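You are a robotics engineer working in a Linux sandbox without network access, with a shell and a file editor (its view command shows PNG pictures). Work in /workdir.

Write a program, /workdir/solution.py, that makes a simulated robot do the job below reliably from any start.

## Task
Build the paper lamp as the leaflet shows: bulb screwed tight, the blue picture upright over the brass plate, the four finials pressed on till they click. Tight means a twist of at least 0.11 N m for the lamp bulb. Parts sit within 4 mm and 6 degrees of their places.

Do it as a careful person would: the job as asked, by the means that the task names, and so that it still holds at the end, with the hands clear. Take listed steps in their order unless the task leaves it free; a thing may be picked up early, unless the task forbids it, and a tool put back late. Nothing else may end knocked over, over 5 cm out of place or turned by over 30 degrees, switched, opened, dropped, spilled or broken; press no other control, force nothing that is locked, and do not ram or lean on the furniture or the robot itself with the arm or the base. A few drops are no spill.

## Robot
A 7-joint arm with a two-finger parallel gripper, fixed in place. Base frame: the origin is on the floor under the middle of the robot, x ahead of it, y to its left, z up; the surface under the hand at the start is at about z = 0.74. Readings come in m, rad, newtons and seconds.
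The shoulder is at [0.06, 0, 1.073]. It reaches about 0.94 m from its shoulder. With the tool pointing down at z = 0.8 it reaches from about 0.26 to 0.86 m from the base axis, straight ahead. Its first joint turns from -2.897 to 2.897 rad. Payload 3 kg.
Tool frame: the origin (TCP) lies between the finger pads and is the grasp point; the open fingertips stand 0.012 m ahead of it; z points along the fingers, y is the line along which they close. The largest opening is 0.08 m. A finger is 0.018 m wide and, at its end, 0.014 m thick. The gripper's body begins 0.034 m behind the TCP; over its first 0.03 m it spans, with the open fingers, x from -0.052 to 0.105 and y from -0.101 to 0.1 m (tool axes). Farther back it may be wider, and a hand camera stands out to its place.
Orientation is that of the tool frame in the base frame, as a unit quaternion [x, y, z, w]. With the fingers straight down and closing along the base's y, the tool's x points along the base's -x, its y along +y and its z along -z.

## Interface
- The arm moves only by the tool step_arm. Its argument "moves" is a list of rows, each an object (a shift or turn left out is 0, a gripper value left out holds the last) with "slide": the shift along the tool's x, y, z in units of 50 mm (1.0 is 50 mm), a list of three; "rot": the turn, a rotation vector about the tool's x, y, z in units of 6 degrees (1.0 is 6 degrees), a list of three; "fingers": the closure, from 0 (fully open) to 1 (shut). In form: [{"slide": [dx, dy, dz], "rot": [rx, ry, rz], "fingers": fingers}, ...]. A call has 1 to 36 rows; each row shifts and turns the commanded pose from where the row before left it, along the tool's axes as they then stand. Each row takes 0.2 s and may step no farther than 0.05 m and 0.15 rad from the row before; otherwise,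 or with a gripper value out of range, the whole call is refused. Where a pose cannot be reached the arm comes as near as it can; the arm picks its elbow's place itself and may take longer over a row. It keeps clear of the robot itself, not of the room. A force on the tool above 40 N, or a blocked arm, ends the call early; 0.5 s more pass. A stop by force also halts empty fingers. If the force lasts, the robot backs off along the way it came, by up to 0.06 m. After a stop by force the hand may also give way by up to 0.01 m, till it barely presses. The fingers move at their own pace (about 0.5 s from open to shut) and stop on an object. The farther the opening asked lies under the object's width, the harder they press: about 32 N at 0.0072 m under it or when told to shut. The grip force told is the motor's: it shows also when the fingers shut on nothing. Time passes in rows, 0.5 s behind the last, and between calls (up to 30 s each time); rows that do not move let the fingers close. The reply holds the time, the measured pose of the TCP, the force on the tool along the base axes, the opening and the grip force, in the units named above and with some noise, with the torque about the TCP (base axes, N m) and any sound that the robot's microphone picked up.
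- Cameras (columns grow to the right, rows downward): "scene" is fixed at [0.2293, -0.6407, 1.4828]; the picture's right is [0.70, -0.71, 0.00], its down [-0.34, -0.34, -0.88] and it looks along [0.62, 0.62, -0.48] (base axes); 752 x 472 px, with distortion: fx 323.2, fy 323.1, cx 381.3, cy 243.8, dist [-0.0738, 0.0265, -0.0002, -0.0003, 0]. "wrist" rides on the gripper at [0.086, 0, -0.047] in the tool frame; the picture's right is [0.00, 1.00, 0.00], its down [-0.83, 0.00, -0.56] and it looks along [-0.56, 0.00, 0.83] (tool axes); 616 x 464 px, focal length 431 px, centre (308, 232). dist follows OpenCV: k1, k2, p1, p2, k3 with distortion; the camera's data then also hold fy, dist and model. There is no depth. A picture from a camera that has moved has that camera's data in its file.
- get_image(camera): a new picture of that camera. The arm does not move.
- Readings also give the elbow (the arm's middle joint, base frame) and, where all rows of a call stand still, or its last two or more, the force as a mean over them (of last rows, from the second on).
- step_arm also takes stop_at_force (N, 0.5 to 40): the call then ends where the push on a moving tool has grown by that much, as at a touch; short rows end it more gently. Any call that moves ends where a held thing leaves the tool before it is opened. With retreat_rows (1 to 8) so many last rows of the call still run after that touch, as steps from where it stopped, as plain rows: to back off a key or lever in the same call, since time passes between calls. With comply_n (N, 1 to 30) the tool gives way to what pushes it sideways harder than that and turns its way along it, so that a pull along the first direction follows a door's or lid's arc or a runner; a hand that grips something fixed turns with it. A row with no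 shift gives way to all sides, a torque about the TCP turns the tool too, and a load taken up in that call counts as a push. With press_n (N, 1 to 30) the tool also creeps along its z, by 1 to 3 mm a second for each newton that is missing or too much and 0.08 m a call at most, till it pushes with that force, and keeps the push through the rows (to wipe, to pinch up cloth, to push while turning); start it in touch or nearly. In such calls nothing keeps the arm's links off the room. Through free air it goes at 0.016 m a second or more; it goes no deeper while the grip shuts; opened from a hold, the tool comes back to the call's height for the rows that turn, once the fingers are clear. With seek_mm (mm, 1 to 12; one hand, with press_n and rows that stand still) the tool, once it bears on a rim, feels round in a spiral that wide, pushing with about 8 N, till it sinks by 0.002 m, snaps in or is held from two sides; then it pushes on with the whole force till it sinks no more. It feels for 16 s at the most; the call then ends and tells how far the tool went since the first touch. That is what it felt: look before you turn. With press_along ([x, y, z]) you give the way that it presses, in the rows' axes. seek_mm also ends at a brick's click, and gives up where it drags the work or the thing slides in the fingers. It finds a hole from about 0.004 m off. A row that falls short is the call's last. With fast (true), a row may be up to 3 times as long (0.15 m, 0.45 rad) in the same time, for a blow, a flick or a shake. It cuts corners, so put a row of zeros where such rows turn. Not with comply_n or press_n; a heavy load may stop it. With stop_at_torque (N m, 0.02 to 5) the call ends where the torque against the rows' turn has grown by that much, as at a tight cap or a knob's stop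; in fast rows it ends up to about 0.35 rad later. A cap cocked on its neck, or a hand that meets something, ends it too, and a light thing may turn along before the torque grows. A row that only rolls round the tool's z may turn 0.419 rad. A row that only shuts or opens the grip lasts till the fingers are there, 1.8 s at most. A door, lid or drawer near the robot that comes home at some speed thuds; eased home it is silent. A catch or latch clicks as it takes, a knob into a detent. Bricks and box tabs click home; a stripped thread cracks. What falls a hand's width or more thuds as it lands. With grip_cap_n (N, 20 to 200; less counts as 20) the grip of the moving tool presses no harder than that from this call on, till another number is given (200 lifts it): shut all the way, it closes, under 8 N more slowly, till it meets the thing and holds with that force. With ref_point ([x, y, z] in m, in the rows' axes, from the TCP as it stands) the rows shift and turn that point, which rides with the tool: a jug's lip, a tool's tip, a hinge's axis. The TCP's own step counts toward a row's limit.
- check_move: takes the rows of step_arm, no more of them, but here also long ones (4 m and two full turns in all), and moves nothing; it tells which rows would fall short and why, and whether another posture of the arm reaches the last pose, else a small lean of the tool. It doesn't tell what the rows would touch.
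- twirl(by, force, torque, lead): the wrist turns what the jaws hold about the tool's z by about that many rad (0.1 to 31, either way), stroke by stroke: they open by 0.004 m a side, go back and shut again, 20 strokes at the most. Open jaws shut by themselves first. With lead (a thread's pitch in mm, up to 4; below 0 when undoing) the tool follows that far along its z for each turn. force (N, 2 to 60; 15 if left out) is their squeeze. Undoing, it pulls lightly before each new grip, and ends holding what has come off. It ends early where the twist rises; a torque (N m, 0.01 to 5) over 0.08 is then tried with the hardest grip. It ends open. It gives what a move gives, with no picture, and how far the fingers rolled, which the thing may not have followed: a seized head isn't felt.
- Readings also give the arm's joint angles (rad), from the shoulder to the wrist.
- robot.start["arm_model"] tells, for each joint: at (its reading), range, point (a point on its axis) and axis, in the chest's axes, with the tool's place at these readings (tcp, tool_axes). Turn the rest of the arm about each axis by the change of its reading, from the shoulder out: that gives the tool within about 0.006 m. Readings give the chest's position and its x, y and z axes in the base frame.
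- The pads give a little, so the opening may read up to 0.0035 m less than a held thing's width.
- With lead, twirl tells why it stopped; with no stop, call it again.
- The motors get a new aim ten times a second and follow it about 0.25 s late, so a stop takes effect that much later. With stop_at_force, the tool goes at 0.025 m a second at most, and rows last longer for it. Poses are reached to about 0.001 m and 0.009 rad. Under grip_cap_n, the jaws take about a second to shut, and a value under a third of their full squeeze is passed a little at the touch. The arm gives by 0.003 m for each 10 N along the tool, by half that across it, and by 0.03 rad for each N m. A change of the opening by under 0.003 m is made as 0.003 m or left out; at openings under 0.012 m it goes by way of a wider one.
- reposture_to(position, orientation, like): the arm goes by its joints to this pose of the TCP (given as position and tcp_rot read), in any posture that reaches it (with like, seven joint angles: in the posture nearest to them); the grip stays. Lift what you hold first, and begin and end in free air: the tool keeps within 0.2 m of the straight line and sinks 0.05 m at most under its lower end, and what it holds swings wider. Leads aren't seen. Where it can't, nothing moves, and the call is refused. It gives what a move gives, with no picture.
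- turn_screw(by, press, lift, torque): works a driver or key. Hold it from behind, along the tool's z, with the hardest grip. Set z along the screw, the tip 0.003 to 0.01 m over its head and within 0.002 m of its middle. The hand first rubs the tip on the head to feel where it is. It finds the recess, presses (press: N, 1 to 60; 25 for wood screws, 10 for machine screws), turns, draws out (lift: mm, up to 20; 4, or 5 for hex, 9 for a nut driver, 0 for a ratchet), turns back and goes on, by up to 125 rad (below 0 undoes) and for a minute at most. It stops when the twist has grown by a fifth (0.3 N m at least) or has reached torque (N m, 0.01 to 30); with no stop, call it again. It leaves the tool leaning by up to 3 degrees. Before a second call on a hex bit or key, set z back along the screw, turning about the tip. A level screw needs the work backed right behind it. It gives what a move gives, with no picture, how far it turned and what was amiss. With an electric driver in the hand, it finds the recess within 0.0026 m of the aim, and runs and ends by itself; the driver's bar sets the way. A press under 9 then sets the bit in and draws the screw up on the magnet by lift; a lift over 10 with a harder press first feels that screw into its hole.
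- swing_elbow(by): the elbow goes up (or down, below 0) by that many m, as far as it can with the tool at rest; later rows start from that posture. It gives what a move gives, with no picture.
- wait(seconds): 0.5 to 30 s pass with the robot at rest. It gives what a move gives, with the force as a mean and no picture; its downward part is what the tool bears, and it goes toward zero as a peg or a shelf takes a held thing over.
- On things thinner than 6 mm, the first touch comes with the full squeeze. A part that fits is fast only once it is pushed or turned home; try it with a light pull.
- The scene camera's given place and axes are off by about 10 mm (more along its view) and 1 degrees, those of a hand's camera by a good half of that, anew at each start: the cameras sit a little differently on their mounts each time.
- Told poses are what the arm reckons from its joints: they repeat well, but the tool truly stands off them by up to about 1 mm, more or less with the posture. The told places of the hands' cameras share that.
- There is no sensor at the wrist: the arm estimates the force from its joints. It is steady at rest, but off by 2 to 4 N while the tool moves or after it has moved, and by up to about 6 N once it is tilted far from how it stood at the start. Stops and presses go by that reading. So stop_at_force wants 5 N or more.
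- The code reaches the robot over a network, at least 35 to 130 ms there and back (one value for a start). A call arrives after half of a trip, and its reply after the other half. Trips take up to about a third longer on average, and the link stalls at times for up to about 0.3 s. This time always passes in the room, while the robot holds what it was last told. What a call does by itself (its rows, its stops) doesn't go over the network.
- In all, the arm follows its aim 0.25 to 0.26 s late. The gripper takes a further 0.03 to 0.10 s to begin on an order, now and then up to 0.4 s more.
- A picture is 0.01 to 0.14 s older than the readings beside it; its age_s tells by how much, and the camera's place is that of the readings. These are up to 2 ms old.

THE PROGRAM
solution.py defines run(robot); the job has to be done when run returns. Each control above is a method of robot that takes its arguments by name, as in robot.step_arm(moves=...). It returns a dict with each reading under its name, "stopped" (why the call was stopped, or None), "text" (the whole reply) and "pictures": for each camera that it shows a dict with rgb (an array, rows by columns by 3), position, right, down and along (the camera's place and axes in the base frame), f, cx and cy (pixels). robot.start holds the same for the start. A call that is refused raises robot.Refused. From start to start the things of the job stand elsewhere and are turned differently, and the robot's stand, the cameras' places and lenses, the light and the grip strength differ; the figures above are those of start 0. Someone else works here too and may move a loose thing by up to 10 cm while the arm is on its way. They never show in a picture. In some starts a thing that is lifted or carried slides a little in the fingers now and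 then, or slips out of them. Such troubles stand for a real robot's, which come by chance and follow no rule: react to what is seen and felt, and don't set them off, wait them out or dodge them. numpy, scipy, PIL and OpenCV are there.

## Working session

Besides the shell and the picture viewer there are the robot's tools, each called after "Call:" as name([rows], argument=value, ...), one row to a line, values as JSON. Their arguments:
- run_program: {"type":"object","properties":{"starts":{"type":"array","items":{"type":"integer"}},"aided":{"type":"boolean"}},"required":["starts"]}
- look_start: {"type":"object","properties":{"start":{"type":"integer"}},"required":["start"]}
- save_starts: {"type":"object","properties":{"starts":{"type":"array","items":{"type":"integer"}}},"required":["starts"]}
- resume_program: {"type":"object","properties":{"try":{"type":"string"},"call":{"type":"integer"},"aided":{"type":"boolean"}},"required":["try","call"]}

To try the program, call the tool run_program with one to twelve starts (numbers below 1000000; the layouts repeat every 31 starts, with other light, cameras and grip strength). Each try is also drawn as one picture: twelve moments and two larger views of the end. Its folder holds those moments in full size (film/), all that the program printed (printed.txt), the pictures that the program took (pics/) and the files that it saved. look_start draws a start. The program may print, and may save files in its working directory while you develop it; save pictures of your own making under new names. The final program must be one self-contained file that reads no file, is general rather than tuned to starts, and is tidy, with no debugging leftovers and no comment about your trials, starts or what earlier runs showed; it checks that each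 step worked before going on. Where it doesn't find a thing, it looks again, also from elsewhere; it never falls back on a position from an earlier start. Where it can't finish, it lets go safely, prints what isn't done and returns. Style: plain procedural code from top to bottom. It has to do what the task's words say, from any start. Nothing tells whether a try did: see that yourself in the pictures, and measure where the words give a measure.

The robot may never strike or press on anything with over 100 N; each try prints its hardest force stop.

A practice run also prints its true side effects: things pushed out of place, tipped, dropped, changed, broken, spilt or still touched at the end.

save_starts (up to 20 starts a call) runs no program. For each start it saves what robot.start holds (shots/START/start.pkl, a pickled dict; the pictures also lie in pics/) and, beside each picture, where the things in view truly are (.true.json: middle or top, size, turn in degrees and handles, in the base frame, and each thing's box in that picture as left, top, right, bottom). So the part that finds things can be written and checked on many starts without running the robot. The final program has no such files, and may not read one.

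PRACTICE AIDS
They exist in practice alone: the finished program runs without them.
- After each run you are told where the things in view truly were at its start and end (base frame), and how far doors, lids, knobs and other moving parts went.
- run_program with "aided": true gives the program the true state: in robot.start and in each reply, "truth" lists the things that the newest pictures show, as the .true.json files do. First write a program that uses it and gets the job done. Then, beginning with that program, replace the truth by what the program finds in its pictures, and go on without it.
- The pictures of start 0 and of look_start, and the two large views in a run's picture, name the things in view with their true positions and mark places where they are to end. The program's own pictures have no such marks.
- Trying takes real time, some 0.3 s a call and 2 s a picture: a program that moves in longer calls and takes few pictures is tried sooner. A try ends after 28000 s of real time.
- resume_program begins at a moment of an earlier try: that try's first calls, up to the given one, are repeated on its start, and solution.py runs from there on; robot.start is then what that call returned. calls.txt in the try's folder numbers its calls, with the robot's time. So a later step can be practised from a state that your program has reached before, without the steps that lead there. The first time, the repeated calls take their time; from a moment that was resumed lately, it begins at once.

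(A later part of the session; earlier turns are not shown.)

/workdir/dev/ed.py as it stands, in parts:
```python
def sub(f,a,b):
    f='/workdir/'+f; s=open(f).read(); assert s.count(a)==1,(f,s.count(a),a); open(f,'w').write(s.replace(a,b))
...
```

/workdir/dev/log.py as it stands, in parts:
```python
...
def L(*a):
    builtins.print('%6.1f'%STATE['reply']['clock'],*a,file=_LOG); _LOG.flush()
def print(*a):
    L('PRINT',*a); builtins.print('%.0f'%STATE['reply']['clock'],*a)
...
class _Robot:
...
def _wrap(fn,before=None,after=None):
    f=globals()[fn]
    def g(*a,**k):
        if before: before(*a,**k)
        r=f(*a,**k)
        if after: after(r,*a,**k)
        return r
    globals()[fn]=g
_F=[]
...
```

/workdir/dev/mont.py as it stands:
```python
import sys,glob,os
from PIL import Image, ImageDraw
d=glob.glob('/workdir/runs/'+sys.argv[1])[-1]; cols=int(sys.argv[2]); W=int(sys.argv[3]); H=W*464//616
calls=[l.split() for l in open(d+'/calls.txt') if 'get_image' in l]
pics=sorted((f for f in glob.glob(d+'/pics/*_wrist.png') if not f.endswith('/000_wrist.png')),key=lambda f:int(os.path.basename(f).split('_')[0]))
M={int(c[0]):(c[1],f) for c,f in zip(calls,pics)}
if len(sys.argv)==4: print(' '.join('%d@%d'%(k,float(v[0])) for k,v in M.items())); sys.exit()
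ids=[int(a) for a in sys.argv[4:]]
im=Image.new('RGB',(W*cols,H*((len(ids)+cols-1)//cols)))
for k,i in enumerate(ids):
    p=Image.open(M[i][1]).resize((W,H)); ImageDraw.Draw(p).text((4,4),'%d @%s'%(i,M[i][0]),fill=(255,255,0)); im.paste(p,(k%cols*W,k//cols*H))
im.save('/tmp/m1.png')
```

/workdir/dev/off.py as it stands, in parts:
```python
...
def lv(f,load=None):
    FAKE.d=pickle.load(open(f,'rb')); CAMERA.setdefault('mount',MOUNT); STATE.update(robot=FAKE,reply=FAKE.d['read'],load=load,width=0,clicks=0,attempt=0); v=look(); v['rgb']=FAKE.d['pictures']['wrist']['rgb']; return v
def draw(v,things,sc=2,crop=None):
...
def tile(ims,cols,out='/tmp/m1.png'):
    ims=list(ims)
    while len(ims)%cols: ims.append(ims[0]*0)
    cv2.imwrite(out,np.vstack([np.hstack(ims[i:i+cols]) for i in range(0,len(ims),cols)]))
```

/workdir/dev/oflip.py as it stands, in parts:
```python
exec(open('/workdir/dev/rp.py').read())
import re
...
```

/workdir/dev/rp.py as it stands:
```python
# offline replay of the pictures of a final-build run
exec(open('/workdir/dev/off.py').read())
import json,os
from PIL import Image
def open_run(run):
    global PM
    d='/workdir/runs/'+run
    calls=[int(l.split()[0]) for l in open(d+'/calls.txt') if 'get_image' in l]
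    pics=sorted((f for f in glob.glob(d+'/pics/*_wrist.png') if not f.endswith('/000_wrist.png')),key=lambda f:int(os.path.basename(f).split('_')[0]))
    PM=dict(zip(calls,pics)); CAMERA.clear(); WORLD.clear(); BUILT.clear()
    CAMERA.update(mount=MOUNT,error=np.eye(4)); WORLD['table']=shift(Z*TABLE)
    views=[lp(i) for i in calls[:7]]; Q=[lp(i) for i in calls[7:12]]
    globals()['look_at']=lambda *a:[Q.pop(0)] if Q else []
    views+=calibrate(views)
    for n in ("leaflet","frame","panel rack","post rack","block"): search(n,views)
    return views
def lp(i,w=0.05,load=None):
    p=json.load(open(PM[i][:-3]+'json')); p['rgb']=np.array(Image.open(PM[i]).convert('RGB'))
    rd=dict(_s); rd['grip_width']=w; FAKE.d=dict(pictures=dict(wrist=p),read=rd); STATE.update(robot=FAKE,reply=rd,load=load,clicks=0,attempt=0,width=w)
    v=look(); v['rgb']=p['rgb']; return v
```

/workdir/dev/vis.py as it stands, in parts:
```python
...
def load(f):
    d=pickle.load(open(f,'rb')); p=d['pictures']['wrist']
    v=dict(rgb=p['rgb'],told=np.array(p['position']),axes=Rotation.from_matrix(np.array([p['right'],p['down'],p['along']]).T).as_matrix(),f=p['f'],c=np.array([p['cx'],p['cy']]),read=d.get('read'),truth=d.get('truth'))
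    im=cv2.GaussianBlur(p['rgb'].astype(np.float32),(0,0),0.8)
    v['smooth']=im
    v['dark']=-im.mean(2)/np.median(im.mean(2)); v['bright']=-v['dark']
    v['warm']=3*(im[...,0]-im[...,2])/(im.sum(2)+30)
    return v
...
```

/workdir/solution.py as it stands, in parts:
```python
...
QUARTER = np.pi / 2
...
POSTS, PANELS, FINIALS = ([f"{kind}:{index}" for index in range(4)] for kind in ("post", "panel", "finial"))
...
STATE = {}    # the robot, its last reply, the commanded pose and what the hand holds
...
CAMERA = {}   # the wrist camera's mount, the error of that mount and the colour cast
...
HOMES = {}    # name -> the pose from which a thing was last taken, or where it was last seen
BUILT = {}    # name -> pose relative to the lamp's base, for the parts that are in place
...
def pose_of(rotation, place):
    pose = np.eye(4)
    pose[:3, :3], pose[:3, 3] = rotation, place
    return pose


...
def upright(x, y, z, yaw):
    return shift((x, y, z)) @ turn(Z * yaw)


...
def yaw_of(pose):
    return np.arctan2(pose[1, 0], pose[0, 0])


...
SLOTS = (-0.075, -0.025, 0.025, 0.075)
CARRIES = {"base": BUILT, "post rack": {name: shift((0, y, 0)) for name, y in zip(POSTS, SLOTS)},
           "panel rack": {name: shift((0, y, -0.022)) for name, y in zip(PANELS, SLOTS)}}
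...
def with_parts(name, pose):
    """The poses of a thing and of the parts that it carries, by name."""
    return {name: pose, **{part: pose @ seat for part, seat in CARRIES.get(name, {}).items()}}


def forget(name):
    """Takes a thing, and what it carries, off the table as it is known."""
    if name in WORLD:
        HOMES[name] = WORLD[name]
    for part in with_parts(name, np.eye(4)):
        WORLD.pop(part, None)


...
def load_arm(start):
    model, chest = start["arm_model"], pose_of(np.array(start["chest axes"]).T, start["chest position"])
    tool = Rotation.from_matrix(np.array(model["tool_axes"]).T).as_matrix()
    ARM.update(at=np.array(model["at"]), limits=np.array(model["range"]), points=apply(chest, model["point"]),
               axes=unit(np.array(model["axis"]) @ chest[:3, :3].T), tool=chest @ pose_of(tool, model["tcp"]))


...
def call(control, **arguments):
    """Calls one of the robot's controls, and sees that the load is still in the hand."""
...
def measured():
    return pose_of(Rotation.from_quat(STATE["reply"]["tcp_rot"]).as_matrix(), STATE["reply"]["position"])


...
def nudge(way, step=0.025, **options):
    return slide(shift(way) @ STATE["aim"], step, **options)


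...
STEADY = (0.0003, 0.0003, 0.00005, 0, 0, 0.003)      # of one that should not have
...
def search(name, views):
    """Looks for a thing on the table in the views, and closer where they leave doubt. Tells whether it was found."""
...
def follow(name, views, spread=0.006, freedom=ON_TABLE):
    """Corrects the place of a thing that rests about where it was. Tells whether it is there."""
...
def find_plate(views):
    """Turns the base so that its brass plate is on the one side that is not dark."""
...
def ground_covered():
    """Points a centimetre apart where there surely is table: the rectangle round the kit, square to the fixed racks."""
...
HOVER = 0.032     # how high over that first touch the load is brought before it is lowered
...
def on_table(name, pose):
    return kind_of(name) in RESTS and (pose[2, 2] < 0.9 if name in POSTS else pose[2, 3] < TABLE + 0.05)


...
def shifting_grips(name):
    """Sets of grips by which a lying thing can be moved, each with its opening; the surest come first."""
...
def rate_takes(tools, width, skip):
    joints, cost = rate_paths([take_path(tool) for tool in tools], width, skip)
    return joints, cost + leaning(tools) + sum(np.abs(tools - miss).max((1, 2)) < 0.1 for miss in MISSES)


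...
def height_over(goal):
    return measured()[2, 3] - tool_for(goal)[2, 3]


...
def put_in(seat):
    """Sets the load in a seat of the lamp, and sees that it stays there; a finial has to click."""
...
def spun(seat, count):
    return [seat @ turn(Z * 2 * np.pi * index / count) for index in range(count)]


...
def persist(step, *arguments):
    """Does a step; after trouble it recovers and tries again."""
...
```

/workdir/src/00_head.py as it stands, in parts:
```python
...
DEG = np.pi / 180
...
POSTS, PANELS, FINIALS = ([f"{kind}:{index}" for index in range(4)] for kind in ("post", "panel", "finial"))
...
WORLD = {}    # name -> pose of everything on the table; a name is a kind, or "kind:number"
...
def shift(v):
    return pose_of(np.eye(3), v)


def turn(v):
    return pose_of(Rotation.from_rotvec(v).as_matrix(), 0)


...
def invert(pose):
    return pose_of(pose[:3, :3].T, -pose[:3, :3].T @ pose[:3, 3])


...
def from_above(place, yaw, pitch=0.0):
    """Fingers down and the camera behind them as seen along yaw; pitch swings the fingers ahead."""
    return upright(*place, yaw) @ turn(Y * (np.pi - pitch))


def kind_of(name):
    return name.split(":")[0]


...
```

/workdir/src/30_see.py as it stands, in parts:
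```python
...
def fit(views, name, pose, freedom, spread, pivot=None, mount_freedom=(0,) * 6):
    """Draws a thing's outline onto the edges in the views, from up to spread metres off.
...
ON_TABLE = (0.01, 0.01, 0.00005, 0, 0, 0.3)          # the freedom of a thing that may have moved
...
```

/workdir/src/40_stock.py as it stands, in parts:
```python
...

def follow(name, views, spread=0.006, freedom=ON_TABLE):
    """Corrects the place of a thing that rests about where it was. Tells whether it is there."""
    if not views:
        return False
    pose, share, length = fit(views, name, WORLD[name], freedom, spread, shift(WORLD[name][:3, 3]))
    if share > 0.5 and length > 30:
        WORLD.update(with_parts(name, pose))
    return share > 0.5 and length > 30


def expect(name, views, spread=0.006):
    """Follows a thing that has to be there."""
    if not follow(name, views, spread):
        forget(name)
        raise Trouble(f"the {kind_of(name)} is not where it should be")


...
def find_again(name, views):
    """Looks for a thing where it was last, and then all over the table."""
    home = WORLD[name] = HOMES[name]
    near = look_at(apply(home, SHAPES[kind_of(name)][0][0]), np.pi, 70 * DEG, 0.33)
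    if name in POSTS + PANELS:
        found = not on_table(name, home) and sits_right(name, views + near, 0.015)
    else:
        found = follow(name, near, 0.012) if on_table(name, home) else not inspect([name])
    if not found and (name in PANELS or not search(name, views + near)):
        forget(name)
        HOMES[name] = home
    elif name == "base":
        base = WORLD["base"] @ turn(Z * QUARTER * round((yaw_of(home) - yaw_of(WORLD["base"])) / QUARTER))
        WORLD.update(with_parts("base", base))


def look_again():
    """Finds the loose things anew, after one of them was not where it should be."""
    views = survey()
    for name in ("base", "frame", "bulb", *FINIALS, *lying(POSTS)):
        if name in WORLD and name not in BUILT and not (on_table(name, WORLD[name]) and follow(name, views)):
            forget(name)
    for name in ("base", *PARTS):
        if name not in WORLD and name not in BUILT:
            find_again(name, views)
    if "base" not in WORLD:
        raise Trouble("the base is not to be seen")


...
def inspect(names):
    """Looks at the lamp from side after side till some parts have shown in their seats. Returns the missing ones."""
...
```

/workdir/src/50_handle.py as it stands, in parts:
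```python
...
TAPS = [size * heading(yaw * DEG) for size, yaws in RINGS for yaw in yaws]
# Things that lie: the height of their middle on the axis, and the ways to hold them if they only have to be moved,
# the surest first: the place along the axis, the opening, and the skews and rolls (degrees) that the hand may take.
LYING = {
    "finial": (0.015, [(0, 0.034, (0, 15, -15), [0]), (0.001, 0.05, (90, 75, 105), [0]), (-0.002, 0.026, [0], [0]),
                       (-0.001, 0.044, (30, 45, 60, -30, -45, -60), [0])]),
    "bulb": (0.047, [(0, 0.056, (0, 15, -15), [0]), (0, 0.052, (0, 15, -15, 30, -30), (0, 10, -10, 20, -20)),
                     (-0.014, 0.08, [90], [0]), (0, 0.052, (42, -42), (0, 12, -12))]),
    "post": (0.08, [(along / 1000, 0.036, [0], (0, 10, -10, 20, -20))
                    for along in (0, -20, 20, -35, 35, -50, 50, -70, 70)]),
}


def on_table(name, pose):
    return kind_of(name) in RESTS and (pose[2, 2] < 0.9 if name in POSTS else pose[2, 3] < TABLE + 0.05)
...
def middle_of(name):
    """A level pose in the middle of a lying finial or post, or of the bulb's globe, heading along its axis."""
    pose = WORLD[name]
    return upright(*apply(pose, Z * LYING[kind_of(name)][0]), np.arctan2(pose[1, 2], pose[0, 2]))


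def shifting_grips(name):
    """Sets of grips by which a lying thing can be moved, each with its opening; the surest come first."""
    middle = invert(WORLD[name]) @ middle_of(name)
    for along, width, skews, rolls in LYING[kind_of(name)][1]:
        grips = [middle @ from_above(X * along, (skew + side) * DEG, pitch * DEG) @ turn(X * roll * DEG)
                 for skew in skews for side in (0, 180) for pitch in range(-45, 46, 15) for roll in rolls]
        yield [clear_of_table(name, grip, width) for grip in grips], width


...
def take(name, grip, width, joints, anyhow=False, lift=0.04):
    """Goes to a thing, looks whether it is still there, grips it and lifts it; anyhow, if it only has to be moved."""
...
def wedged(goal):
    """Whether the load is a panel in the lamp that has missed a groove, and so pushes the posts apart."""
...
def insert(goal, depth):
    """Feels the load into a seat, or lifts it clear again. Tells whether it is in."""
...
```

```bash
cd /workdir; python3 - <<'EOF'
import sys; sys.path.insert(0,'/workdir/dev')
from ed import *
sub('src/40_stock.py','''    """Follows a thing that has to be there."""
''','''    """Follows a thing that has to be there. A finial may turn out to lie the other way round."""
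    if name in FINIALS and WORLD[name][2, 2] < 0.9:
        middle = middle_of(name)
        poses = WORLD[name], middle @ turn(Z * np.pi) @ invert(middle) @ WORLD[name]
        lengths = [fit(views, name, pose, ON_TABLE, spread, shift(middle[:3, 3]))[2] for pose in poses]
        WORLD[name] = poses[int(lengths[1] > 1.1 * lengths[0])]
''')
sub('src/50_handle.py','''# Things that lie: the height of their middle on the axis, and the ways to hold them if they only have to be moved,
# the surest first: the place along the axis, the opening, and the skews and rolls (degrees) that the hand may take.
LYING = {
    "finial": (0.015, [(0, 0.034, (0, 15, -15), [0]), (0.001, 0.05, (90, 75, 105), [0]), (-0.002, 0.026, [0], [0]),
                       (-0.001, 0.044, (30, 45, 60, -30, -45, -60), [0])]),
    "bulb": (0.047, [(0, 0.056, (0, 15, -15), [0]), (0, 0.052, (0, 15, -15, 30, -30), (0, 10, -10, 20, -20)),
                     (-0.014, 0.08, [90], [0]), (0, 0.052, (42, -42), (0, 12, -12))]),
    "post": (0.08, [(along / 1000, 0.036, [0], (0, 10, -10, 20, -20))
                    for along in (0, -20, 20, -35, 35, -50, 50, -70, 70)]),
}
''','''# Things that lie: the height of their middle on the axis, and the ways to hold them if they only have to be moved,
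# the surest first: the place along the axis and to either side of it, the opening, and the skews and rolls (degrees)
# that the hand may take.
LYING = {
    "finial": (0.015, [(0, 0, 0.034, (0, 15, -15), [0]), (0.001, 0, 0.05, (90, 75, 105), [0]),
                       (-0.002, 0, 0.026, [0], [0]), (-0.001, 0, 0.044, (30, 45, 60, -30, -45, -60), [0]),
                       (0.001, 0.004, 0.05, (90, 80, 100), [0])]),
    "bulb": (0.047, [(0, 0, 0.056, (0, 15, -15), [0]), (0, 0, 0.052, (0, 15, -15, 30, -30), (0, 10, -10, 20, -20)),
                     (-0.014, 0, 0.08, [90], [0]), (0, 0, 0.052, (42, -42), (0, 12, -12))]),
    "post": (0.08, [(along / 1000, 0, 0.036, [0], (0, 10, -10, 20, -20))
                    for along in (0, -20, 20, -35, 35, -50, 50, -70, 70)]),
}
''')
sub('src/50_handle.py','''    for along, width, skews, rolls in LYING[kind_of(name)][1]:
        grips = [middle @ from_above(X * along, (skew + side) * DEG, pitch * DEG) @ turn(X * roll * DEG)
                 for skew in skews for side in (0, 180) for pitch in range(-45, 46, 15) for roll in rolls]
''','''    for along, aside, width, skews, rolls in LYING[kind_of(name)][1]:
        grips = [middle @ from_above((along, across, 0), (skew + side) * DEG, pitch * DEG) @ turn(X * roll * DEG)
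                 for across in {aside, -aside} for skew in skews for side in (0, 180)
                 for pitch in range(-45, 46, 15) for roll in rolls]
''')
EOF
cat runs/065_start581/printed.txt; python3 dev/mont.py 065_start581 4 400 | tail -3; grep -n "" runs/065_start581/calls.txt | tail -3
```

```text
Trouble: the fingers did not get hold of the finial.
Trouble: the finial slipped out of the fingers.
Trouble: the hand has no way to bring the finial to its peg.
Trouble: the hand has no way to bring the finial to its peg.
Trouble: the hand has no way to bring the finial to its peg.
Trouble: the hand has no way to bring the finial to its peg.
Trouble: the hand has no way to bring the finial to its peg.
Not done: the finial 3 is not in place.
4@7 7@10 10@14 13@17 16@21 19@23 22@27 25@32 28@42 31@47 34@52 37@56 40@90 43@95 46@100 51@112 65@131 71@142 83@162 88@172 102@192 113@209 117@215 126@309 134@319 145@337 149@343 158@356 169@374 173@380 182@393 185@398 197@421 201@426 210@441 221@459 229@470 234@480 246@507 254@520 259@527 271@557 279@569 284@576 302@611 310@623 315@632 327@658 331@663 339@676 350@694 355@702 363@715 366@718 369@722 372@726 375@729 378@732 381@736 384@743 388@750 398@767 414@794 424@809 441@839 451@857 472@893 481@909 484@912 487@916 490@919 493@922 496@925 499@929 502@937 505@944 508@953 511@957 514@960 517@964 520@967 523@970 526@974 529@981 532@984 535@988 538@992 541@995 544@998 547@1002 550@1008 553@1012 556@1016 559@1018 562@1022 565@1025 568@1029 571@1037 574@1040 577@1044 580@1047 583@1051 586@1054 589@1058
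588:588 1058.0 s wait
589:589 1058.1 s get_image
590:590 1063.8 s step_arm
```

View /workdir/runs/065_start581/film.png

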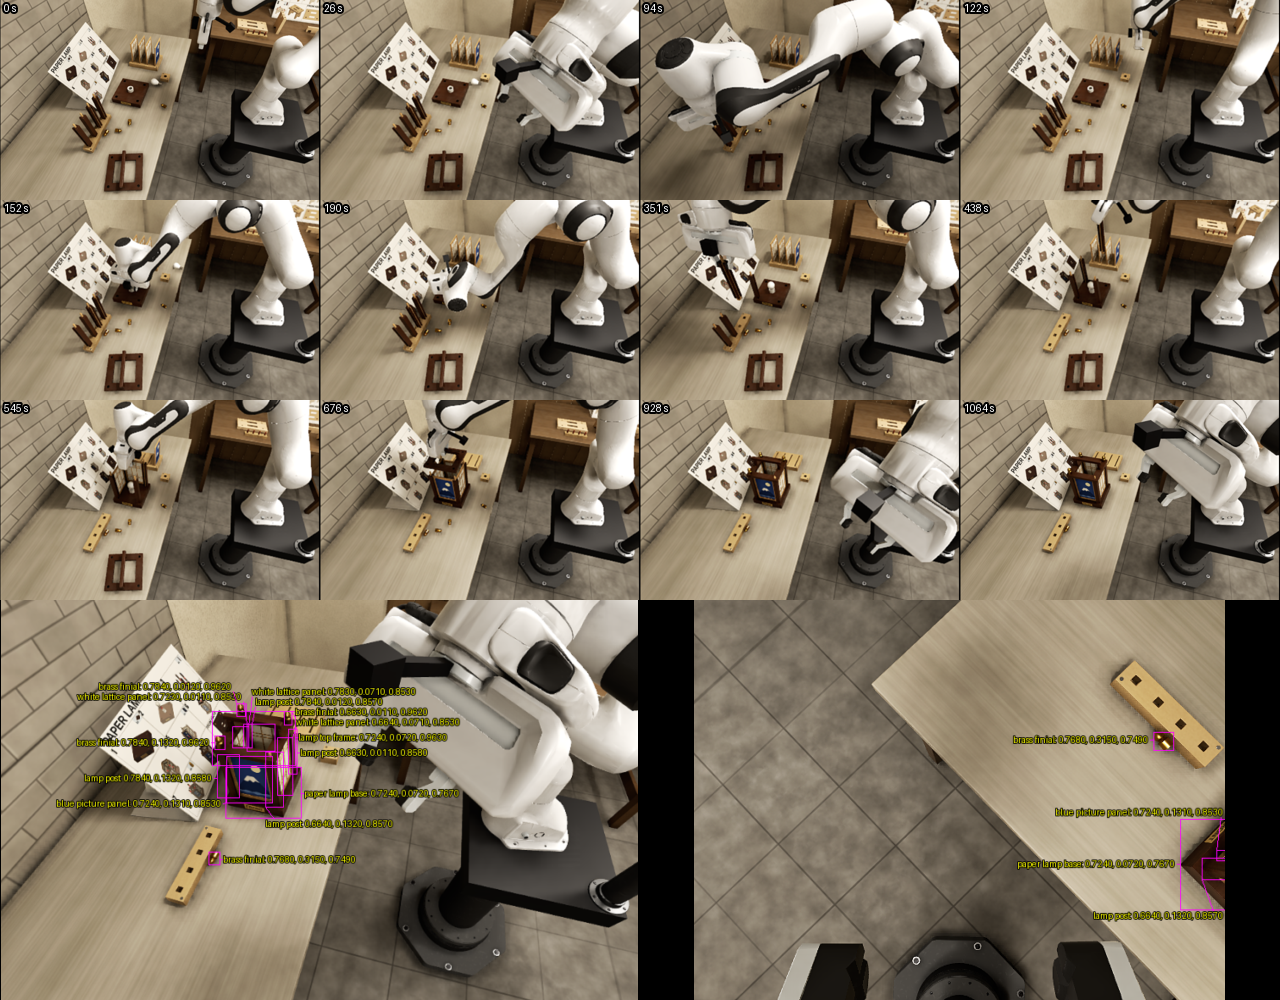

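```bash
cd /workdir; cat > dev/mkstate.py <<'EOF'
exec(open('/workdir/dev/rp.py').read())
corners=[turn(Z*s*QUARTER)@shift((-0.06,-0.06,0)) for s in range(4)]; sides=[turn(Z*s*QUARTER)@shift((0,-0.06,0)) for s in range(4)]
def dump(n,**k):
    pickle.dump(dict(WORLD=dict(WORLD),BUILT=dict(BUILT),CAMERA=dict(CAMERA),HOMES=dict(HOMES),STATE=k),open('/workdir/dev/state%d.pk'%n,'wb'))
# 581
V=open_run('065_start581'); search('bulb',V); g=ground_covered(); find_plate(V); print('base',WORLD['base'][:3,3],yaw_of(WORLD['base'])/DEG)
b=WORLD['base']; WORLD['base']=upright(0.724,0.072,0.773,np.pi+0*yaw_of(b))
BUILT.update({'bulb':shift(Z*0.001),**dict(zip(POSTS,corners)),**dict(zip(PANELS,sides)),'frame':shift(Z*0.16)})
S=[lp(i) for i in (481,484,487,490,493,496,499)]
best=None
for k in (0,1):
    BUILT['frame']=shift(Z*0.16)@turn(Z*k*QUARTER); WORLD.update(with_parts('base',WORLD['base'])); r=fit(S,'frame',WORLD['frame'],STEADY,0.003); print(k,r[1:])
    if best is None or r[2]>best[0]: best=(r[2],BUILT['frame'])
BUILT['frame']=best[1]; WORLD.update(with_parts('base',WORLD['base'])); print(follow('base',S),WORLD['base'][:3,3])
free=min(range(4),key=lambda i:np.linalg.norm((WORLD['base']@corners[i])[:2,3]-(0.664,0.132)))
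for n,i in zip(FINIALS,[i for i in range(4) if i!=free]): BUILT[n]=shift(Z*0.172)@corners[i]
WORLD.update(with_parts('base',WORLD['base'])); CARRIES['post rack']={}; CARRIES['panel rack']={}
globals()['look_at']=lambda *a:[lp(502)]
print(search('finial:3',S),WORLD.get('finial:3'))
STATE.update(ground=g,load=None)
for grips,w in shifting_grips('finial:3'): print(w,np.sort(rate_takes(WORLD['finial:3']@grips,w,['finial:3'])[1])[:4])
dump(581,ground=g,picture=PANELS[0],clicks=3,free=shift(Z*0.172)@corners[free])
# 579
HOMES.clear(); CARRIES['post rack']={name: shift((0, y, 0)) for name, y in zip(POSTS, SLOTS)}; CARRIES['panel rack']={name: shift((0, y, -0.022)) for name, y in zip(PANELS, SLOTS)}
V=open_run('065_start579'); g=ground_covered(); T=upright(0.721,-0.029,0.773,-95*DEG); WORLD['base']=T
rack=WORLD['panel rack']; WORLD.update(with_parts("panel rack", rack @ turn(Z * np.pi * (rack[:3, 1] @ rack[:3, 3] < 0))))
P=sorted(PANELS,key=lambda n:WORLD[n][0,3]); BUILT.update({'bulb':shift(Z*0.001),**dict(zip(POSTS,corners))})
BUILT[P[1]]=sides[2]; BUILT[P[2]]=sides[3]; WORLD.update(with_parts('base',T)); v=lp(388,0.004); follow('base',[v]); forget(P[3])
held=invert(pose_of(np.array([[0,1,0],[1,0,0],[0,0,-1.]]),(0.06,0.006,0.136)))@sides[1]
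dump(579,ground=g,picture=P[0],clicks=0,load=(P[3],held),width=0.004,open=0.03,seat=sides[1])
EOF
python3 dev/mkstate.py
cat > dev/tst.py <<'EOF'

_wrap('wedged',after=lambda r,g:L('wedged',r,_F[-1:]))
def setup(robot,n):
    s=pickle.load(open('/workdir/shots/565/start.pkl','rb')); R=_Robot(robot); st=pickle.load(open('/workdir/dev/state%d.pk'%n,'rb'))
    STATE.update(robot=R,reply=s,load=None,clicks=0,tight=True,attempt=0); load_arm(s)
    WORLD.update(st['WORLD']); BUILT.update(st['BUILT']); HOMES.update(st['HOMES']); CAMERA.update(st['CAMERA']); CARRIES['post rack']={}
    call('wait',seconds=0.5); STATE['aim']=measured(); STATE.update(st['STATE'])
EOF
cat > dev/t581.py <<'EOF'
def run(robot):
    setup(robot,581)
    with suppress(Trouble): persist(mount_finial,spun(STATE['free'],16),[])
    print(list(BUILT))
EOF
cat > dev/t579c.py <<'EOF'
def run(robot):
    setup(robot,579); seat=STATE['seat']; goal=WORLD['base']@seat
    print('wedged',wedged(goal)); nudge(Z*(0.16+HOVER-height_over(goal)),0.005,stop_at_force=15)
    with suppress(Trouble): put_in(seat)
    print(list(BUILT))
EOF
cat src/*.py dev/log.py dev/tst.py dev/t579c.py > solution.py
```

```text
base [0.7323 0.0683 0.773 ] -179.38277279228905
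0 (np.float64(0.7067722644423589), np.float64(1252.2889150944873))
1 (np.float64(0.6442341482890803), np.float64(1180.5631026875728))
True [0.7231 0.0701 0.773 ]
True [[ 0.     -0.9988  0.0497  0.7673]
 [-0.      0.0497  0.9988  0.2972]
 [-1.     -0.     -0.      0.749 ]
 [ 0.      0.      0.      1.    ]]
0.034 [inf inf inf inf]
0.05 [inf inf inf inf]
0.026 [inf inf inf inf]
0.044 [inf inf inf inf]
0.05 [0.4372 0.4372    inf    inf]
```

Call:
resume_program(try="065_start579", call=397)

```text
start 579: the program ran to its end; ended at 877 s after 42 calls; force stops 0; side effects: none; picture: runs/070_start579/film.png
truly, at the start (base frame, m): paper lamp base middle [0.83, -0.027, 0.767], turned -102.0 degrees; lamp post middle [0.8, 0.415, 0.847], turned 0.0 degrees; lamp post middle [0.8, 0.365, 0.847], turned -90.0 degrees; lamp post middle [0.8, 0.315, 0.847], turned 90.0 degrees; lamp post middle [0.8, 0.265, 0.847], turned 180.0 degrees; white lattice panel middle [0.813, -0.22, 0.825], turned -90.0 degrees; white lattice panel middle [0.763, -0.22, 0.825], turned -90.0 degrees; white lattice panel middle [0.717, -0.22, 0.825], turned -90.0 degrees; blue picture panel middle [0.663, -0.22, 0.825], turned -90.0 degrees; lamp top frame middle [0.629, 0.412, 0.769], turned 158.0 degrees; lamp bulb middle [0.926, -0.18, 0.755], turned -22.0 degrees; brass finial middle [0.851, 0.12, 0.749], turned 57.0 degrees; brass finial middle [0.761, 0.157, 0.749], turned -9.0 degrees; brass finial middle [0.567, 0.241, 0.749], turned -114.0 degrees; brass finial middle [0.598, -0.187, 0.749], turned -174.0 degrees
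truly, at the end (base frame, m): paper lamp base middle [0.721, -0.029, 0.767], turned -95.0 degrees; lamp post middle [0.655, -0.084, 0.857], turned -5.0 degrees; lamp post middle [0.666, 0.036, 0.857], turned -95.0 degrees; lamp post middle [0.776, -0.094, 0.857], turned 86.0 degrees; lamp post middle [0.786, 0.025, 0.857], turned 175.0 degrees; white lattice panel middle [0.714, -0.089, 0.853], turned -5.0 degrees; white lattice panel middle [0.726, 0.03, 0.853], turned 175.0 degrees; white lattice panel middle [0.781, -0.035, 0.853], turned 86.0 degrees; blue picture panel middle [0.663, -0.22, 0.825], turned -90.0 degrees; lamp top frame middle [0.629, 0.412, 0.769], turned 158.0 degrees; lamp bulb middle [0.721, -0.029, 0.807], turned 63.0 degrees; brass finial middle [0.63, 0.271, 0.749], turned -134.0 degrees; brass finial middle [0.761, 0.157, 0.749], turned -9.0 degrees; brass finial middle [0.567, 0.241, 0.749], turned -114.0 degrees; brass finial middle [0.598, -0.187, 0.749], turned -174.0 degrees
794 wedged True
877 ['bulb', 'post:0', 'post:1', 'post:2', 'post:3', 'panel:1', 'panel:2', 'panel:3']
```

```bash
cd /workdir; cut -c1-170 runs/070_start579/log.txt | grep -E "wedged|lower|enter|sits|follow|load"; cat src/*.py dev/log.py dev/tst.py dev/t581.py > solution.py
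```

```text
 793.8 wedged True [(0.86, 197)]
 793.8 PRINT wedged True
 807.4 load panel:3 [(0.98, 308), (0.91, 299), (0.87, 285), (0.85, 283), (0.82, 281), (0.8, 279), (0.81, 271), (0.79, 262), (0.78, 250), (0.76, 246), (0.75, 238), (0.99, 
 807.4 follow base True [(0.92, 1158)] 
 816.7 enter True 147.9
 831.3 lower rest 6.2
 832.6 wedged True [(0.83, 185)]
 846.2 load panel:3 [(0.95, 303), (0.91, 289), (0.84, 278), (0.83, 277), (0.8, 279), (0.78, 272), (0.77, 265), (0.78, 259), (0.76, 245), (0.73, 237), (0.73, 231), (0.98, 
 846.2 follow base True [(0.94, 1169)] 
 855.7 enter True 146.9
 866.5 lower rest 1.3
 867.8 wedged False [(0.91, 288)]
 877.0 follow base True [(0.93, 1304)] 
 877.0 sits panel:3 True (0.99, 164)
```

Call:
resume_program(try="065_start581", call=502)

```text
start 581: the program ran to its end; ended at 1109 s after 116 calls; force stops 0; side effects: none; picture: runs/071_start581/film.png
truly, at the start (base frame, m): paper lamp base middle [0.733, 0.07, 0.767], turned -179.0 degrees; lamp post middle [0.8, 0.415, 0.847], turned 0.0 degrees; lamp post middle [0.8, 0.365, 0.847], turned -90.0 degrees; lamp post middle [0.8, 0.315, 0.847], turned 90.0 degrees; lamp post middle [0.8, 0.265, 0.847], turned 180.0 degrees; white lattice panel middle [0.813, -0.22, 0.825], turned -90.0 degrees; white lattice panel middle [0.763, -0.22, 0.825], turned -90.0 degrees; white lattice panel middle [0.717, -0.22, 0.825], turned -90.0 degrees; blue picture panel middle [0.663, -0.22, 0.825], turned -90.0 degrees; lamp top frame middle [0.608, 0.477, 0.769], turned 107.0 degrees; lamp bulb middle [0.62, -0.043, 0.755], turned 135.0 degrees; brass finial middle [0.761, 0.337, 0.749], turned 84.0 degrees; brass finial middle [0.673, 0.251, 0.749],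 turned 109.0 degrees; brass finial middle [0.708, 0.306, 0.749], turned -169.0 degrees; brass finial middle [0.538, 0.106, 0.749], turned -18.0 degrees
truly, at the end (base frame, m): paper lamp base middle [0.724, 0.072, 0.767], turned -180.0 degrees; lamp post middle [0.663, 0.011, 0.858], turned 0.0 degrees; lamp post middle [0.664, 0.132, 0.857], turned -89.0 degrees; lamp post middle [0.784, 0.012, 0.857], turned 90.0 degrees; lamp post middle [0.784, 0.132, 0.858], turned -180.0 degrees; white lattice panel middle [0.664, 0.071, 0.853], turned -90.0 degrees; white lattice panel middle [0.723, 0.011, 0.853], turned 1.0 degrees; white lattice panel middle [0.784, 0.071, 0.853], turned 90.0 degrees; blue picture panel middle [0.724, 0.132, 0.853], turned -180.0 degrees; lamp top frame middle [0.724, 0.072, 0.963], turned 0.0 degrees; brass finial middle [0.764, 0.325, 0.749], turned 3.0 degrees; brass finial middle [0.784, 0.133, 0.962], turned 121.0 degrees; brass finial middle [0.784, 0.012, 0.962], turned -122.0 degrees; brass finial middle [0.663, 0.011, 0.962], turned -115.0 degrees
944 Trouble: the finial is not where it should be.
981 Trouble: the hand has no way to bring the finial to its peg.
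1012 Trouble: the hand has no way to bring the finial to its peg.
1040 Trouble: the hand has no way to bring the finial to its peg.
1076 Trouble: the hand has no way to bring the finial to its peg.
1108 Trouble: the hand has no way to bring the finial to its peg.
1108 ['bulb', 'post:0', 'post:1', 'post:2', 'post:3', 'panel:0', 'panel:1', 'panel:2', 'panel:3', 'frame', 'finial:0', 'finial:1', 'finial:2']
```

```bash
cd /workdir; cut -c1-190 runs/071_start581/log.txt | head -24; cat > /tmp/a.py <<'EOF'
exec(open('/workdir/dev/off.py').read())
F=sorted(glob.glob('/workdir/runs/071_start581/v*.pkl')); print([f[-7:-4] for f in F[:12]]); ims=[]
for f in [F[0],F[1],F[9]]:
    st=pickle.load(open(f,'rb'))['state']; WORLD.clear(); WORLD.update(st['WORLD']); CAMERA.update(st['CAMERA']); v=lv(f); ims.append(cv2.resize(v['rgb'][:,:,::-1],None,fx=1,fy=1))
tile(ims,3)
EOF
python3 /tmp/a.py
```

```text
 938.1 TAKE finial:3 at [767.25 297.22 749.  ] lean 0 skew 90 w 50
 938.1   #2 step  [706.8 303.3 987.6] F [-2.  2. -0.] g 49.7 
 941.5   #3 repo  [764.3 313.5 824.4] F [-1.  0. -0.] g 49.7 
 944.4   #5 picture
 944.4 follow finial:3 False [(0.45, 81)] 
 944.4 PRINT Trouble: the finial is not where it should be.
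 944.4   #6 repo  [ 442.1  186.7 1210. ] F [-1. -1.  0.] g 49.7 
 951.5   #8 picture
 951.5   #9 repo  [ 487.5 -113.8 1209.9] F [-2. -1.  0.] g 49.7 
 955.0   #11 picture
 955.0   #12 repo  [ 702.4 -242.8 1208.5] F [-2. -2.  1.] g 49.7 
 958.6   #14 picture
 958.6   #15 repo  [ 762.8   11.7 1209. ] F [-2. -0.  1.] g 49.7 
 962.3   #17 picture
 962.3   #18 repo  [ 716.7  260.4 1208.4] F [-1. -0. -0.] g 49.7 
 965.5   #20 picture
 965.5   #21 repo  [ 585.6  489.1 1208.1] F [-2.  1. -1.] g 49.7 
 969.1   #23 picture
 969.1   #24 repo  [ 342.8  469.9 1209.3] F [-1. -0. -1.] g 49.7 
 973.1   #26 picture
 973.1 follow base True [(0.77, 3704)] 
 973.1   #27 repo  [714.8 281.4 987. ] F [-1.  2. -0.] g 49.7 
 981.1   #29 picture
 981.1 follow finial:3 True [(0.56, 38)] 
['005', '008', '011', '014', '017', '020', '023', '026', '029', '032', '035', '038']
```

View /tmp/m1.png

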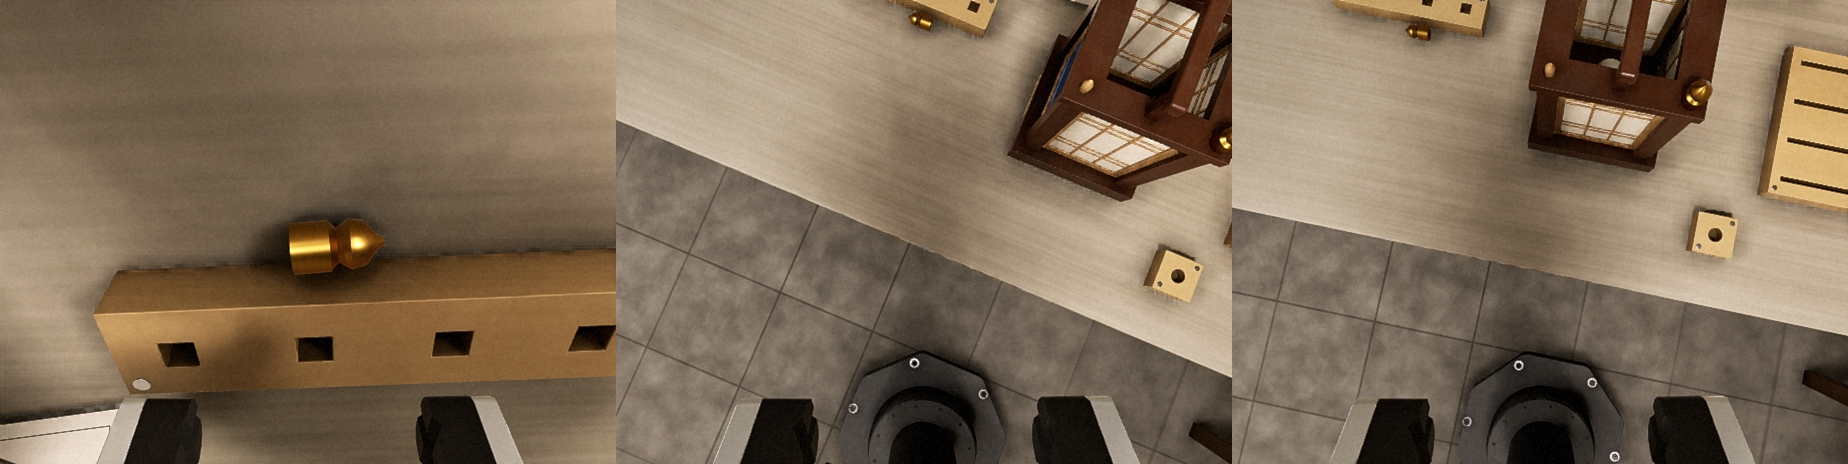

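```bash
cd /workdir; cut -c1-150 runs/071_start581/log.txt | grep -E "follow|search|PRINT"; cat > /tmp/a.py <<'EOF'
exec(open('/workdir/dev/off.py').read())
ims=[]
for n in (5,29,56):
    f='/workdir/runs/071_start581/v%03d.pkl'%n
    if not os.path.exists(f): continue
    st=pickle.load(open(f,'rb'))['state']; WORLD.clear(); WORLD.update(st['WORLD']); BUILT.update(st['BUILT']); CAMERA.update(st['CAMERA']); v=lv(f)
    p=WORLD.get('finial:3'); print(n,p[:3,3]*1000,p[:3,2],WORLD['post rack'][:3,3]*1000)
    ims.append(draw(v,[('finial:3',p)],sc=3,crop=(p[:3,3],220)))
    for sp in (0.006,0.012):
        r=fit([v],'finial:3',p,ON_TABLE,sp,shift(p[:3,3])); print('  ',sp,r[0][:3,3]*1000,r[0][:3,2],r[1:]); ims.append(draw(v,[('finial:3',r[0])],sc=3,crop=(p[:3,3],220)))
tile(ims,3)
EOF
sed -i '1i import os' /tmp/a.py; python3 /tmp/a.py
```

```text
 944.4 follow finial:3 False [(0.45, 81)] 
 944.4 PRINT Trouble: the finial is not where it should be.
 973.1 follow base True [(0.77, 3704)] 
 981.1 follow finial:3 True [(0.56, 38)] 
 981.1 PRINT Trouble: the hand has no way to bring the finial to its peg.
1012.0 follow base True [(0.84, 3427)] 
1012.0 follow finial:3 True [(0.54, 95)] 
1012.0 PRINT Trouble: the hand has no way to bring the finial to its peg.
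1040.4 follow base True [(0.77, 4327)] 
1040.4 follow finial:3 True [(0.56, 119)] 
1040.4 PRINT Trouble: the hand has no way to bring the finial to its peg.
1068.5 follow base True [(0.74, 3418)] 
1068.5 follow finial:3 False [(0.49, 83)] 
1075.5 follow finial:3 True [(0.64, 44)] 
1075.5 PRINT Trouble: the hand has no way to bring the finial to its peg.
1108.4 follow base True [(0.83, 4017)] 
1108.4 follow finial:3 True [(0.58, 101)] 
1108.4 PRINT Trouble: the hand has no way to bring the finial to its peg.
1108.4 PRINT ['bulb', 'post:0', 'post:1', 'post:2', 'post:3', 'panel:0', 'panel:1', 'panel:2', 'panel:3', 'frame', 'finial:0', 'finial:1', 'finial:2']
5 [767.2523 297.2229 748.999 ] [ 0.0497  0.9988 -0.    ] [799.1865 338.0228 763.9794]
   0.006 [764.8613 294.7371 748.9993] [-0.068   0.9977 -0.    ] (np.float64(0.4502370539647922), np.float64(81.26042027072144))
   0.012 [778.4533 304.3548 748.9992] [-0.2715  0.9624 -0.    ] (np.float64(0.4940095990259567), np.float64(58.76071819176618))
29 [767.2523 297.2229 748.999 ] [ 0.0497  0.9988 -0.    ] [799.1865 338.0228 763.9794]
   0.006 [766.3468 294.7917 748.999 ] [ 0.2826  0.9592 -0.    ] (np.float64(0.31545217867682035), np.float64(21.421948939037435))
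   0.012 [774.1767 308.4431 748.9991] [-0.0688  0.9976 -0.    ] (np.float64(0.5552664374335992), np.float64(38.93056653162709))
56 [773.6674 307.6251 748.9993] [-0.0389  0.9992 -0.    ] [799.1865 338.0228 763.9794]
   0.006 [773.6674 307.6251 748.9993] [-0.0389  0.9992 -0.    ] (np.float64(0.0), np.float64(0.0))
   0.012 [773.6674 307.6251 748.9993] [-0.0389  0.9992 -0.    ] (np.float64(0.0), np.float64(0.0))
```

View /tmp/m1.png

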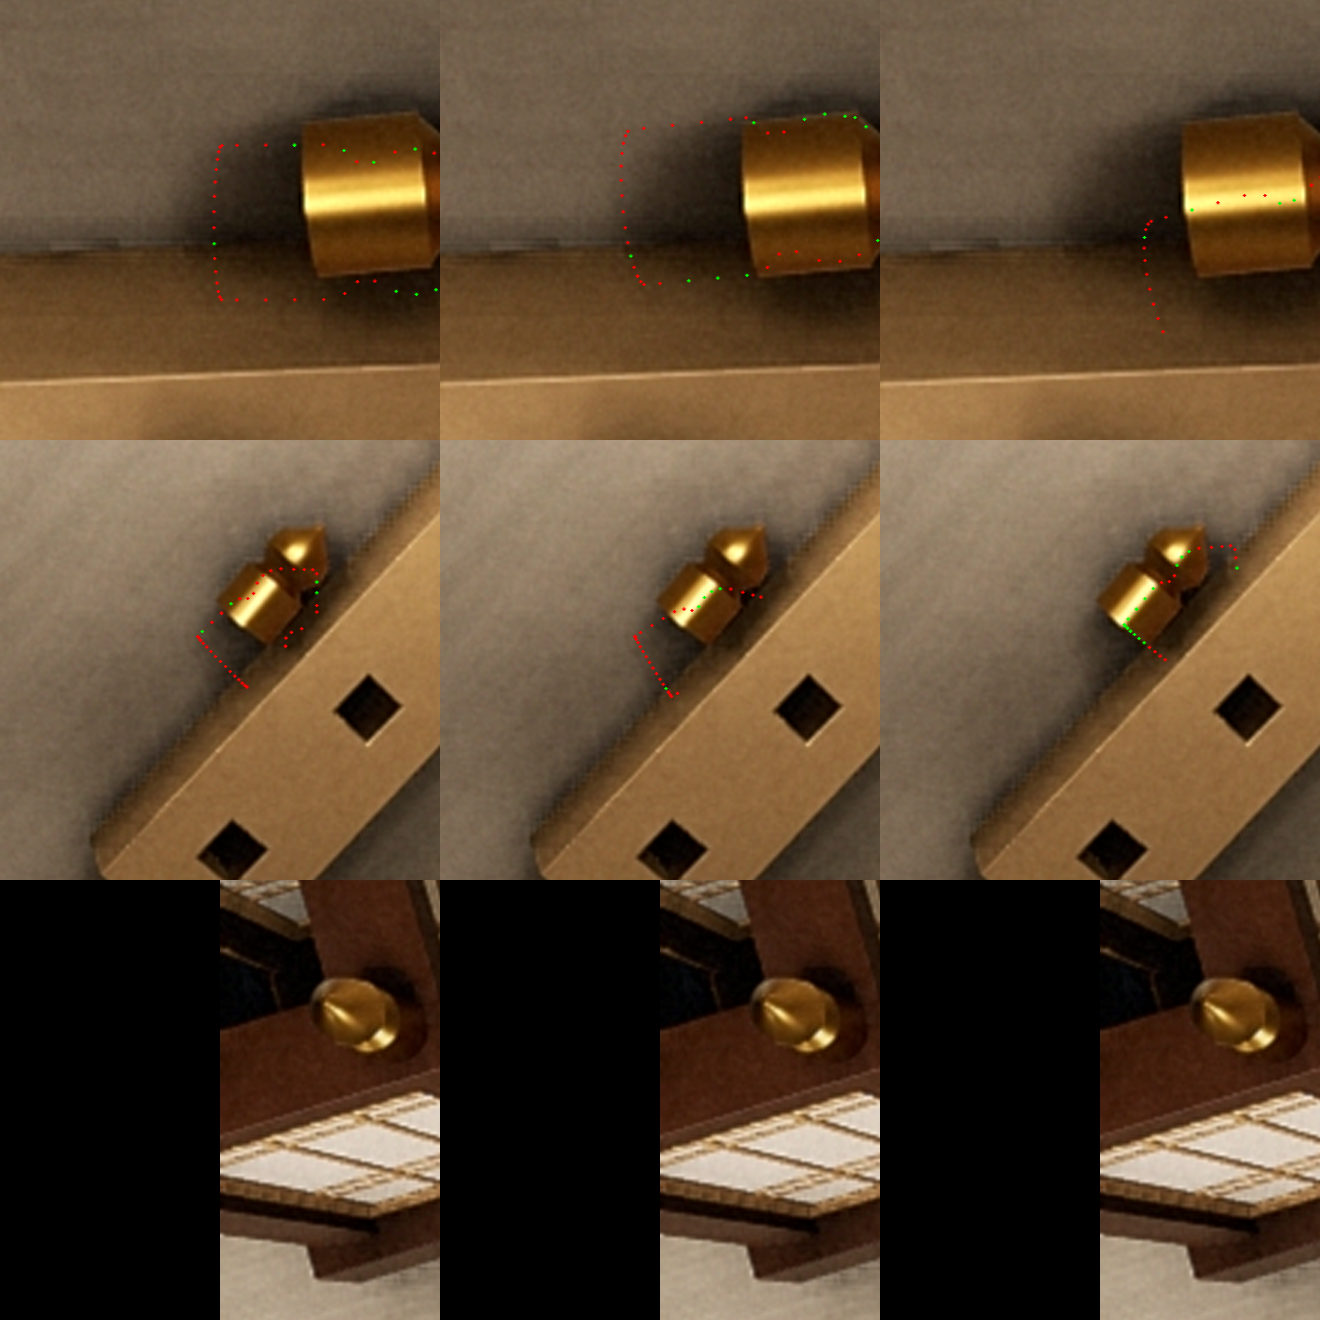

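```bash
cd /workdir; python3 - <<'EOF'
import re,glob,numpy as np
R={}
for f in sorted(glob.glob('runs/0[2-6]*/log.txt')):
    L=open(f).read().split('\n'); state=None;npic=0
    for i,l in enumerate(L):
        if 'PRINT Trouble' in l: state='t'; npic=0
        if 'picture' in l: npic+=1
        if 'TAKE' in l: state=None
        m=re.search(r'follow (finial|bulb|post)(:\d)? (True|False) \[\(([\d.]+), (\d+)\)',l)
        if m and state and npic>=6:
            near='picture' in L[i-1] and npic>7 and 'follow base' not in L[i-1]
            R.setdefault((m[1],'near' if near else 'survey'),[]).append((float(m[4]),int(m[5])))
for k,v in sorted(R.items()):
    v=np.array(v); print(k,len(v),np.histogram(v[:,0],np.arange(0,1.11,0.1)-1e-6)[0],np.percentile(v[v[:,0]>0.7,1],[0,10,50]))
EOF
```

```text
('bulb', 'near') 10 [0 0 0 0 0 0 1 4 2 3 0] [ 73.   73.8 139. ]
('bulb', 'survey') 70 [ 0  0  0  0  0  0  0 12 46 12  0] [109.  205.  277.5]
('finial', 'near') 47 [17  3  3  3  6  1  0  0  3  7  4] [ 89.   97.1 109.5]
('finial', 'survey') 703 [  7   0   1   0   0   0   0   2  40 586  67] [ 95. 142. 221.]
('post', 'near') 40 [23 15  0  0  0  0  0  0  0  2  0] [229.  230.7 237.5]
('post', 'survey') 37 [ 0  0  0  0  0  0  4  5  8 20  0] [638.  669.8 888.5]
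```

```bash
cd /workdir; python3 - <<'EOF'
import sys; sys.path.insert(0,'/workdir/dev')
from ed import *
sub('src/40_stock.py','''def follow(name, views, spread=0.006, freedom=ON_TABLE):''','''def follow(name, views, spread=0.006, freedom=ON_TABLE, needed=0.5):''')
sub('src/40_stock.py','''    if share > 0.5 and length > 30:
        WORLD.update(with_parts(name, pose))
    return share > 0.5 and length > 30
''','''    if share > needed and length > 30:
        WORLD.update(with_parts(name, pose))
    return share > needed and length > 30


def still_there(name, views, spread=0.006):
    """Follows a thing that may be gone. A finial is so small that half of its outline may match by chance."""
    return on_table(name, WORLD[name]) and follow(name, views, spread, ON_TABLE, 0.72 if name in FINIALS else 0.5)
''')
sub('src/40_stock.py','''        found = follow(name, near, 0.012) if on_table(name, home) else not inspect([name])''','''        found = still_there(name, near, 0.012) if on_table(name, home) else not inspect([name])''')
sub('src/40_stock.py','''name not in BUILT and not (on_table(name, WORLD[name]) and follow(name, views)):''','''name not in BUILT and not still_there(name, views):''')
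EOF
cat src/*.py dev/log.py dev/tst.py dev/t581.py > solution.py
```

```text
(no output)
```

Call:
resume_program(try="065_start581", call=502)

```text
start 581: the program ran to its end; ended at 1049 s after 71 calls; force stops 0; side effects: none; picture: runs/072_start581/film.png
truly, at the start (base frame, m): paper lamp base middle [0.733, 0.07, 0.767], turned -179.0 degrees; lamp post middle [0.8, 0.415, 0.847], turned 0.0 degrees; lamp post middle [0.8, 0.365, 0.847], turned -90.0 degrees; lamp post middle [0.8, 0.315, 0.847], turned 90.0 degrees; lamp post middle [0.8, 0.265, 0.847], turned 180.0 degrees; white lattice panel middle [0.813, -0.22, 0.825], turned -90.0 degrees; white lattice panel middle [0.763, -0.22, 0.825], turned -90.0 degrees; white lattice panel middle [0.717, -0.22, 0.825], turned -90.0 degrees; blue picture panel middle [0.663, -0.22, 0.825], turned -90.0 degrees; lamp top frame middle [0.608, 0.477, 0.769], turned 107.0 degrees; lamp bulb middle [0.62, -0.043, 0.755], turned 135.0 degrees; brass finial middle [0.761, 0.337, 0.749], turned 84.0 degrees; brass finial middle [0.673, 0.251, 0.749], turned 109.0 degrees; brass finial middle [0.708, 0.306, 0.749], turned -169.0 degrees; brass finial middle [0.538, 0.106, 0.749], turned -18.0 degrees
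truly, at the end (base frame, m): paper lamp base middle [0.724, 0.072, 0.767], turned -180.0 degrees; lamp post middle [0.664, 0.012, 0.857], turned 0.0 degrees; lamp post middle [0.664, 0.132, 0.858], turned -89.0 degrees; lamp post middle [0.784, 0.012, 0.858], turned 90.0 degrees; lamp post middle [0.784, 0.132, 0.857], turned -180.0 degrees; white lattice panel middle [0.664, 0.071, 0.853], turned -90.0 degrees; white lattice panel middle [0.723, 0.011, 0.853], turned 1.0 degrees; white lattice panel middle [0.783, 0.071, 0.853], turned 90.0 degrees; blue picture panel middle [0.724, 0.131, 0.853], turned -180.0 degrees; lamp top frame middle [0.724, 0.072, 0.963], turned 0.0 degrees; brass finial middle [0.664, 0.132, 0.962], turned -175.0 degrees; brass finial middle [0.784, 0.132, 0.962], turned 121.0 degrees; brass finial middle [0.784, 0.012, 0.962], turned -122.0 degrees; brass finial middle [0.664, 0.012, 0.962], turned -115.0 degrees; paper lamp leaflet middle [0.986, 0.031, 0.873], turned -81.0 degrees
944 Trouble: the finial is not where it should be.
1049 ['bulb', 'post:0', 'post:1', 'post:2', 'post:3', 'panel:0', 'panel:1', 'panel:2', 'panel:3', 'frame', 'finial:0', 'finial:1', 'finial:2', 'finial:3']
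```

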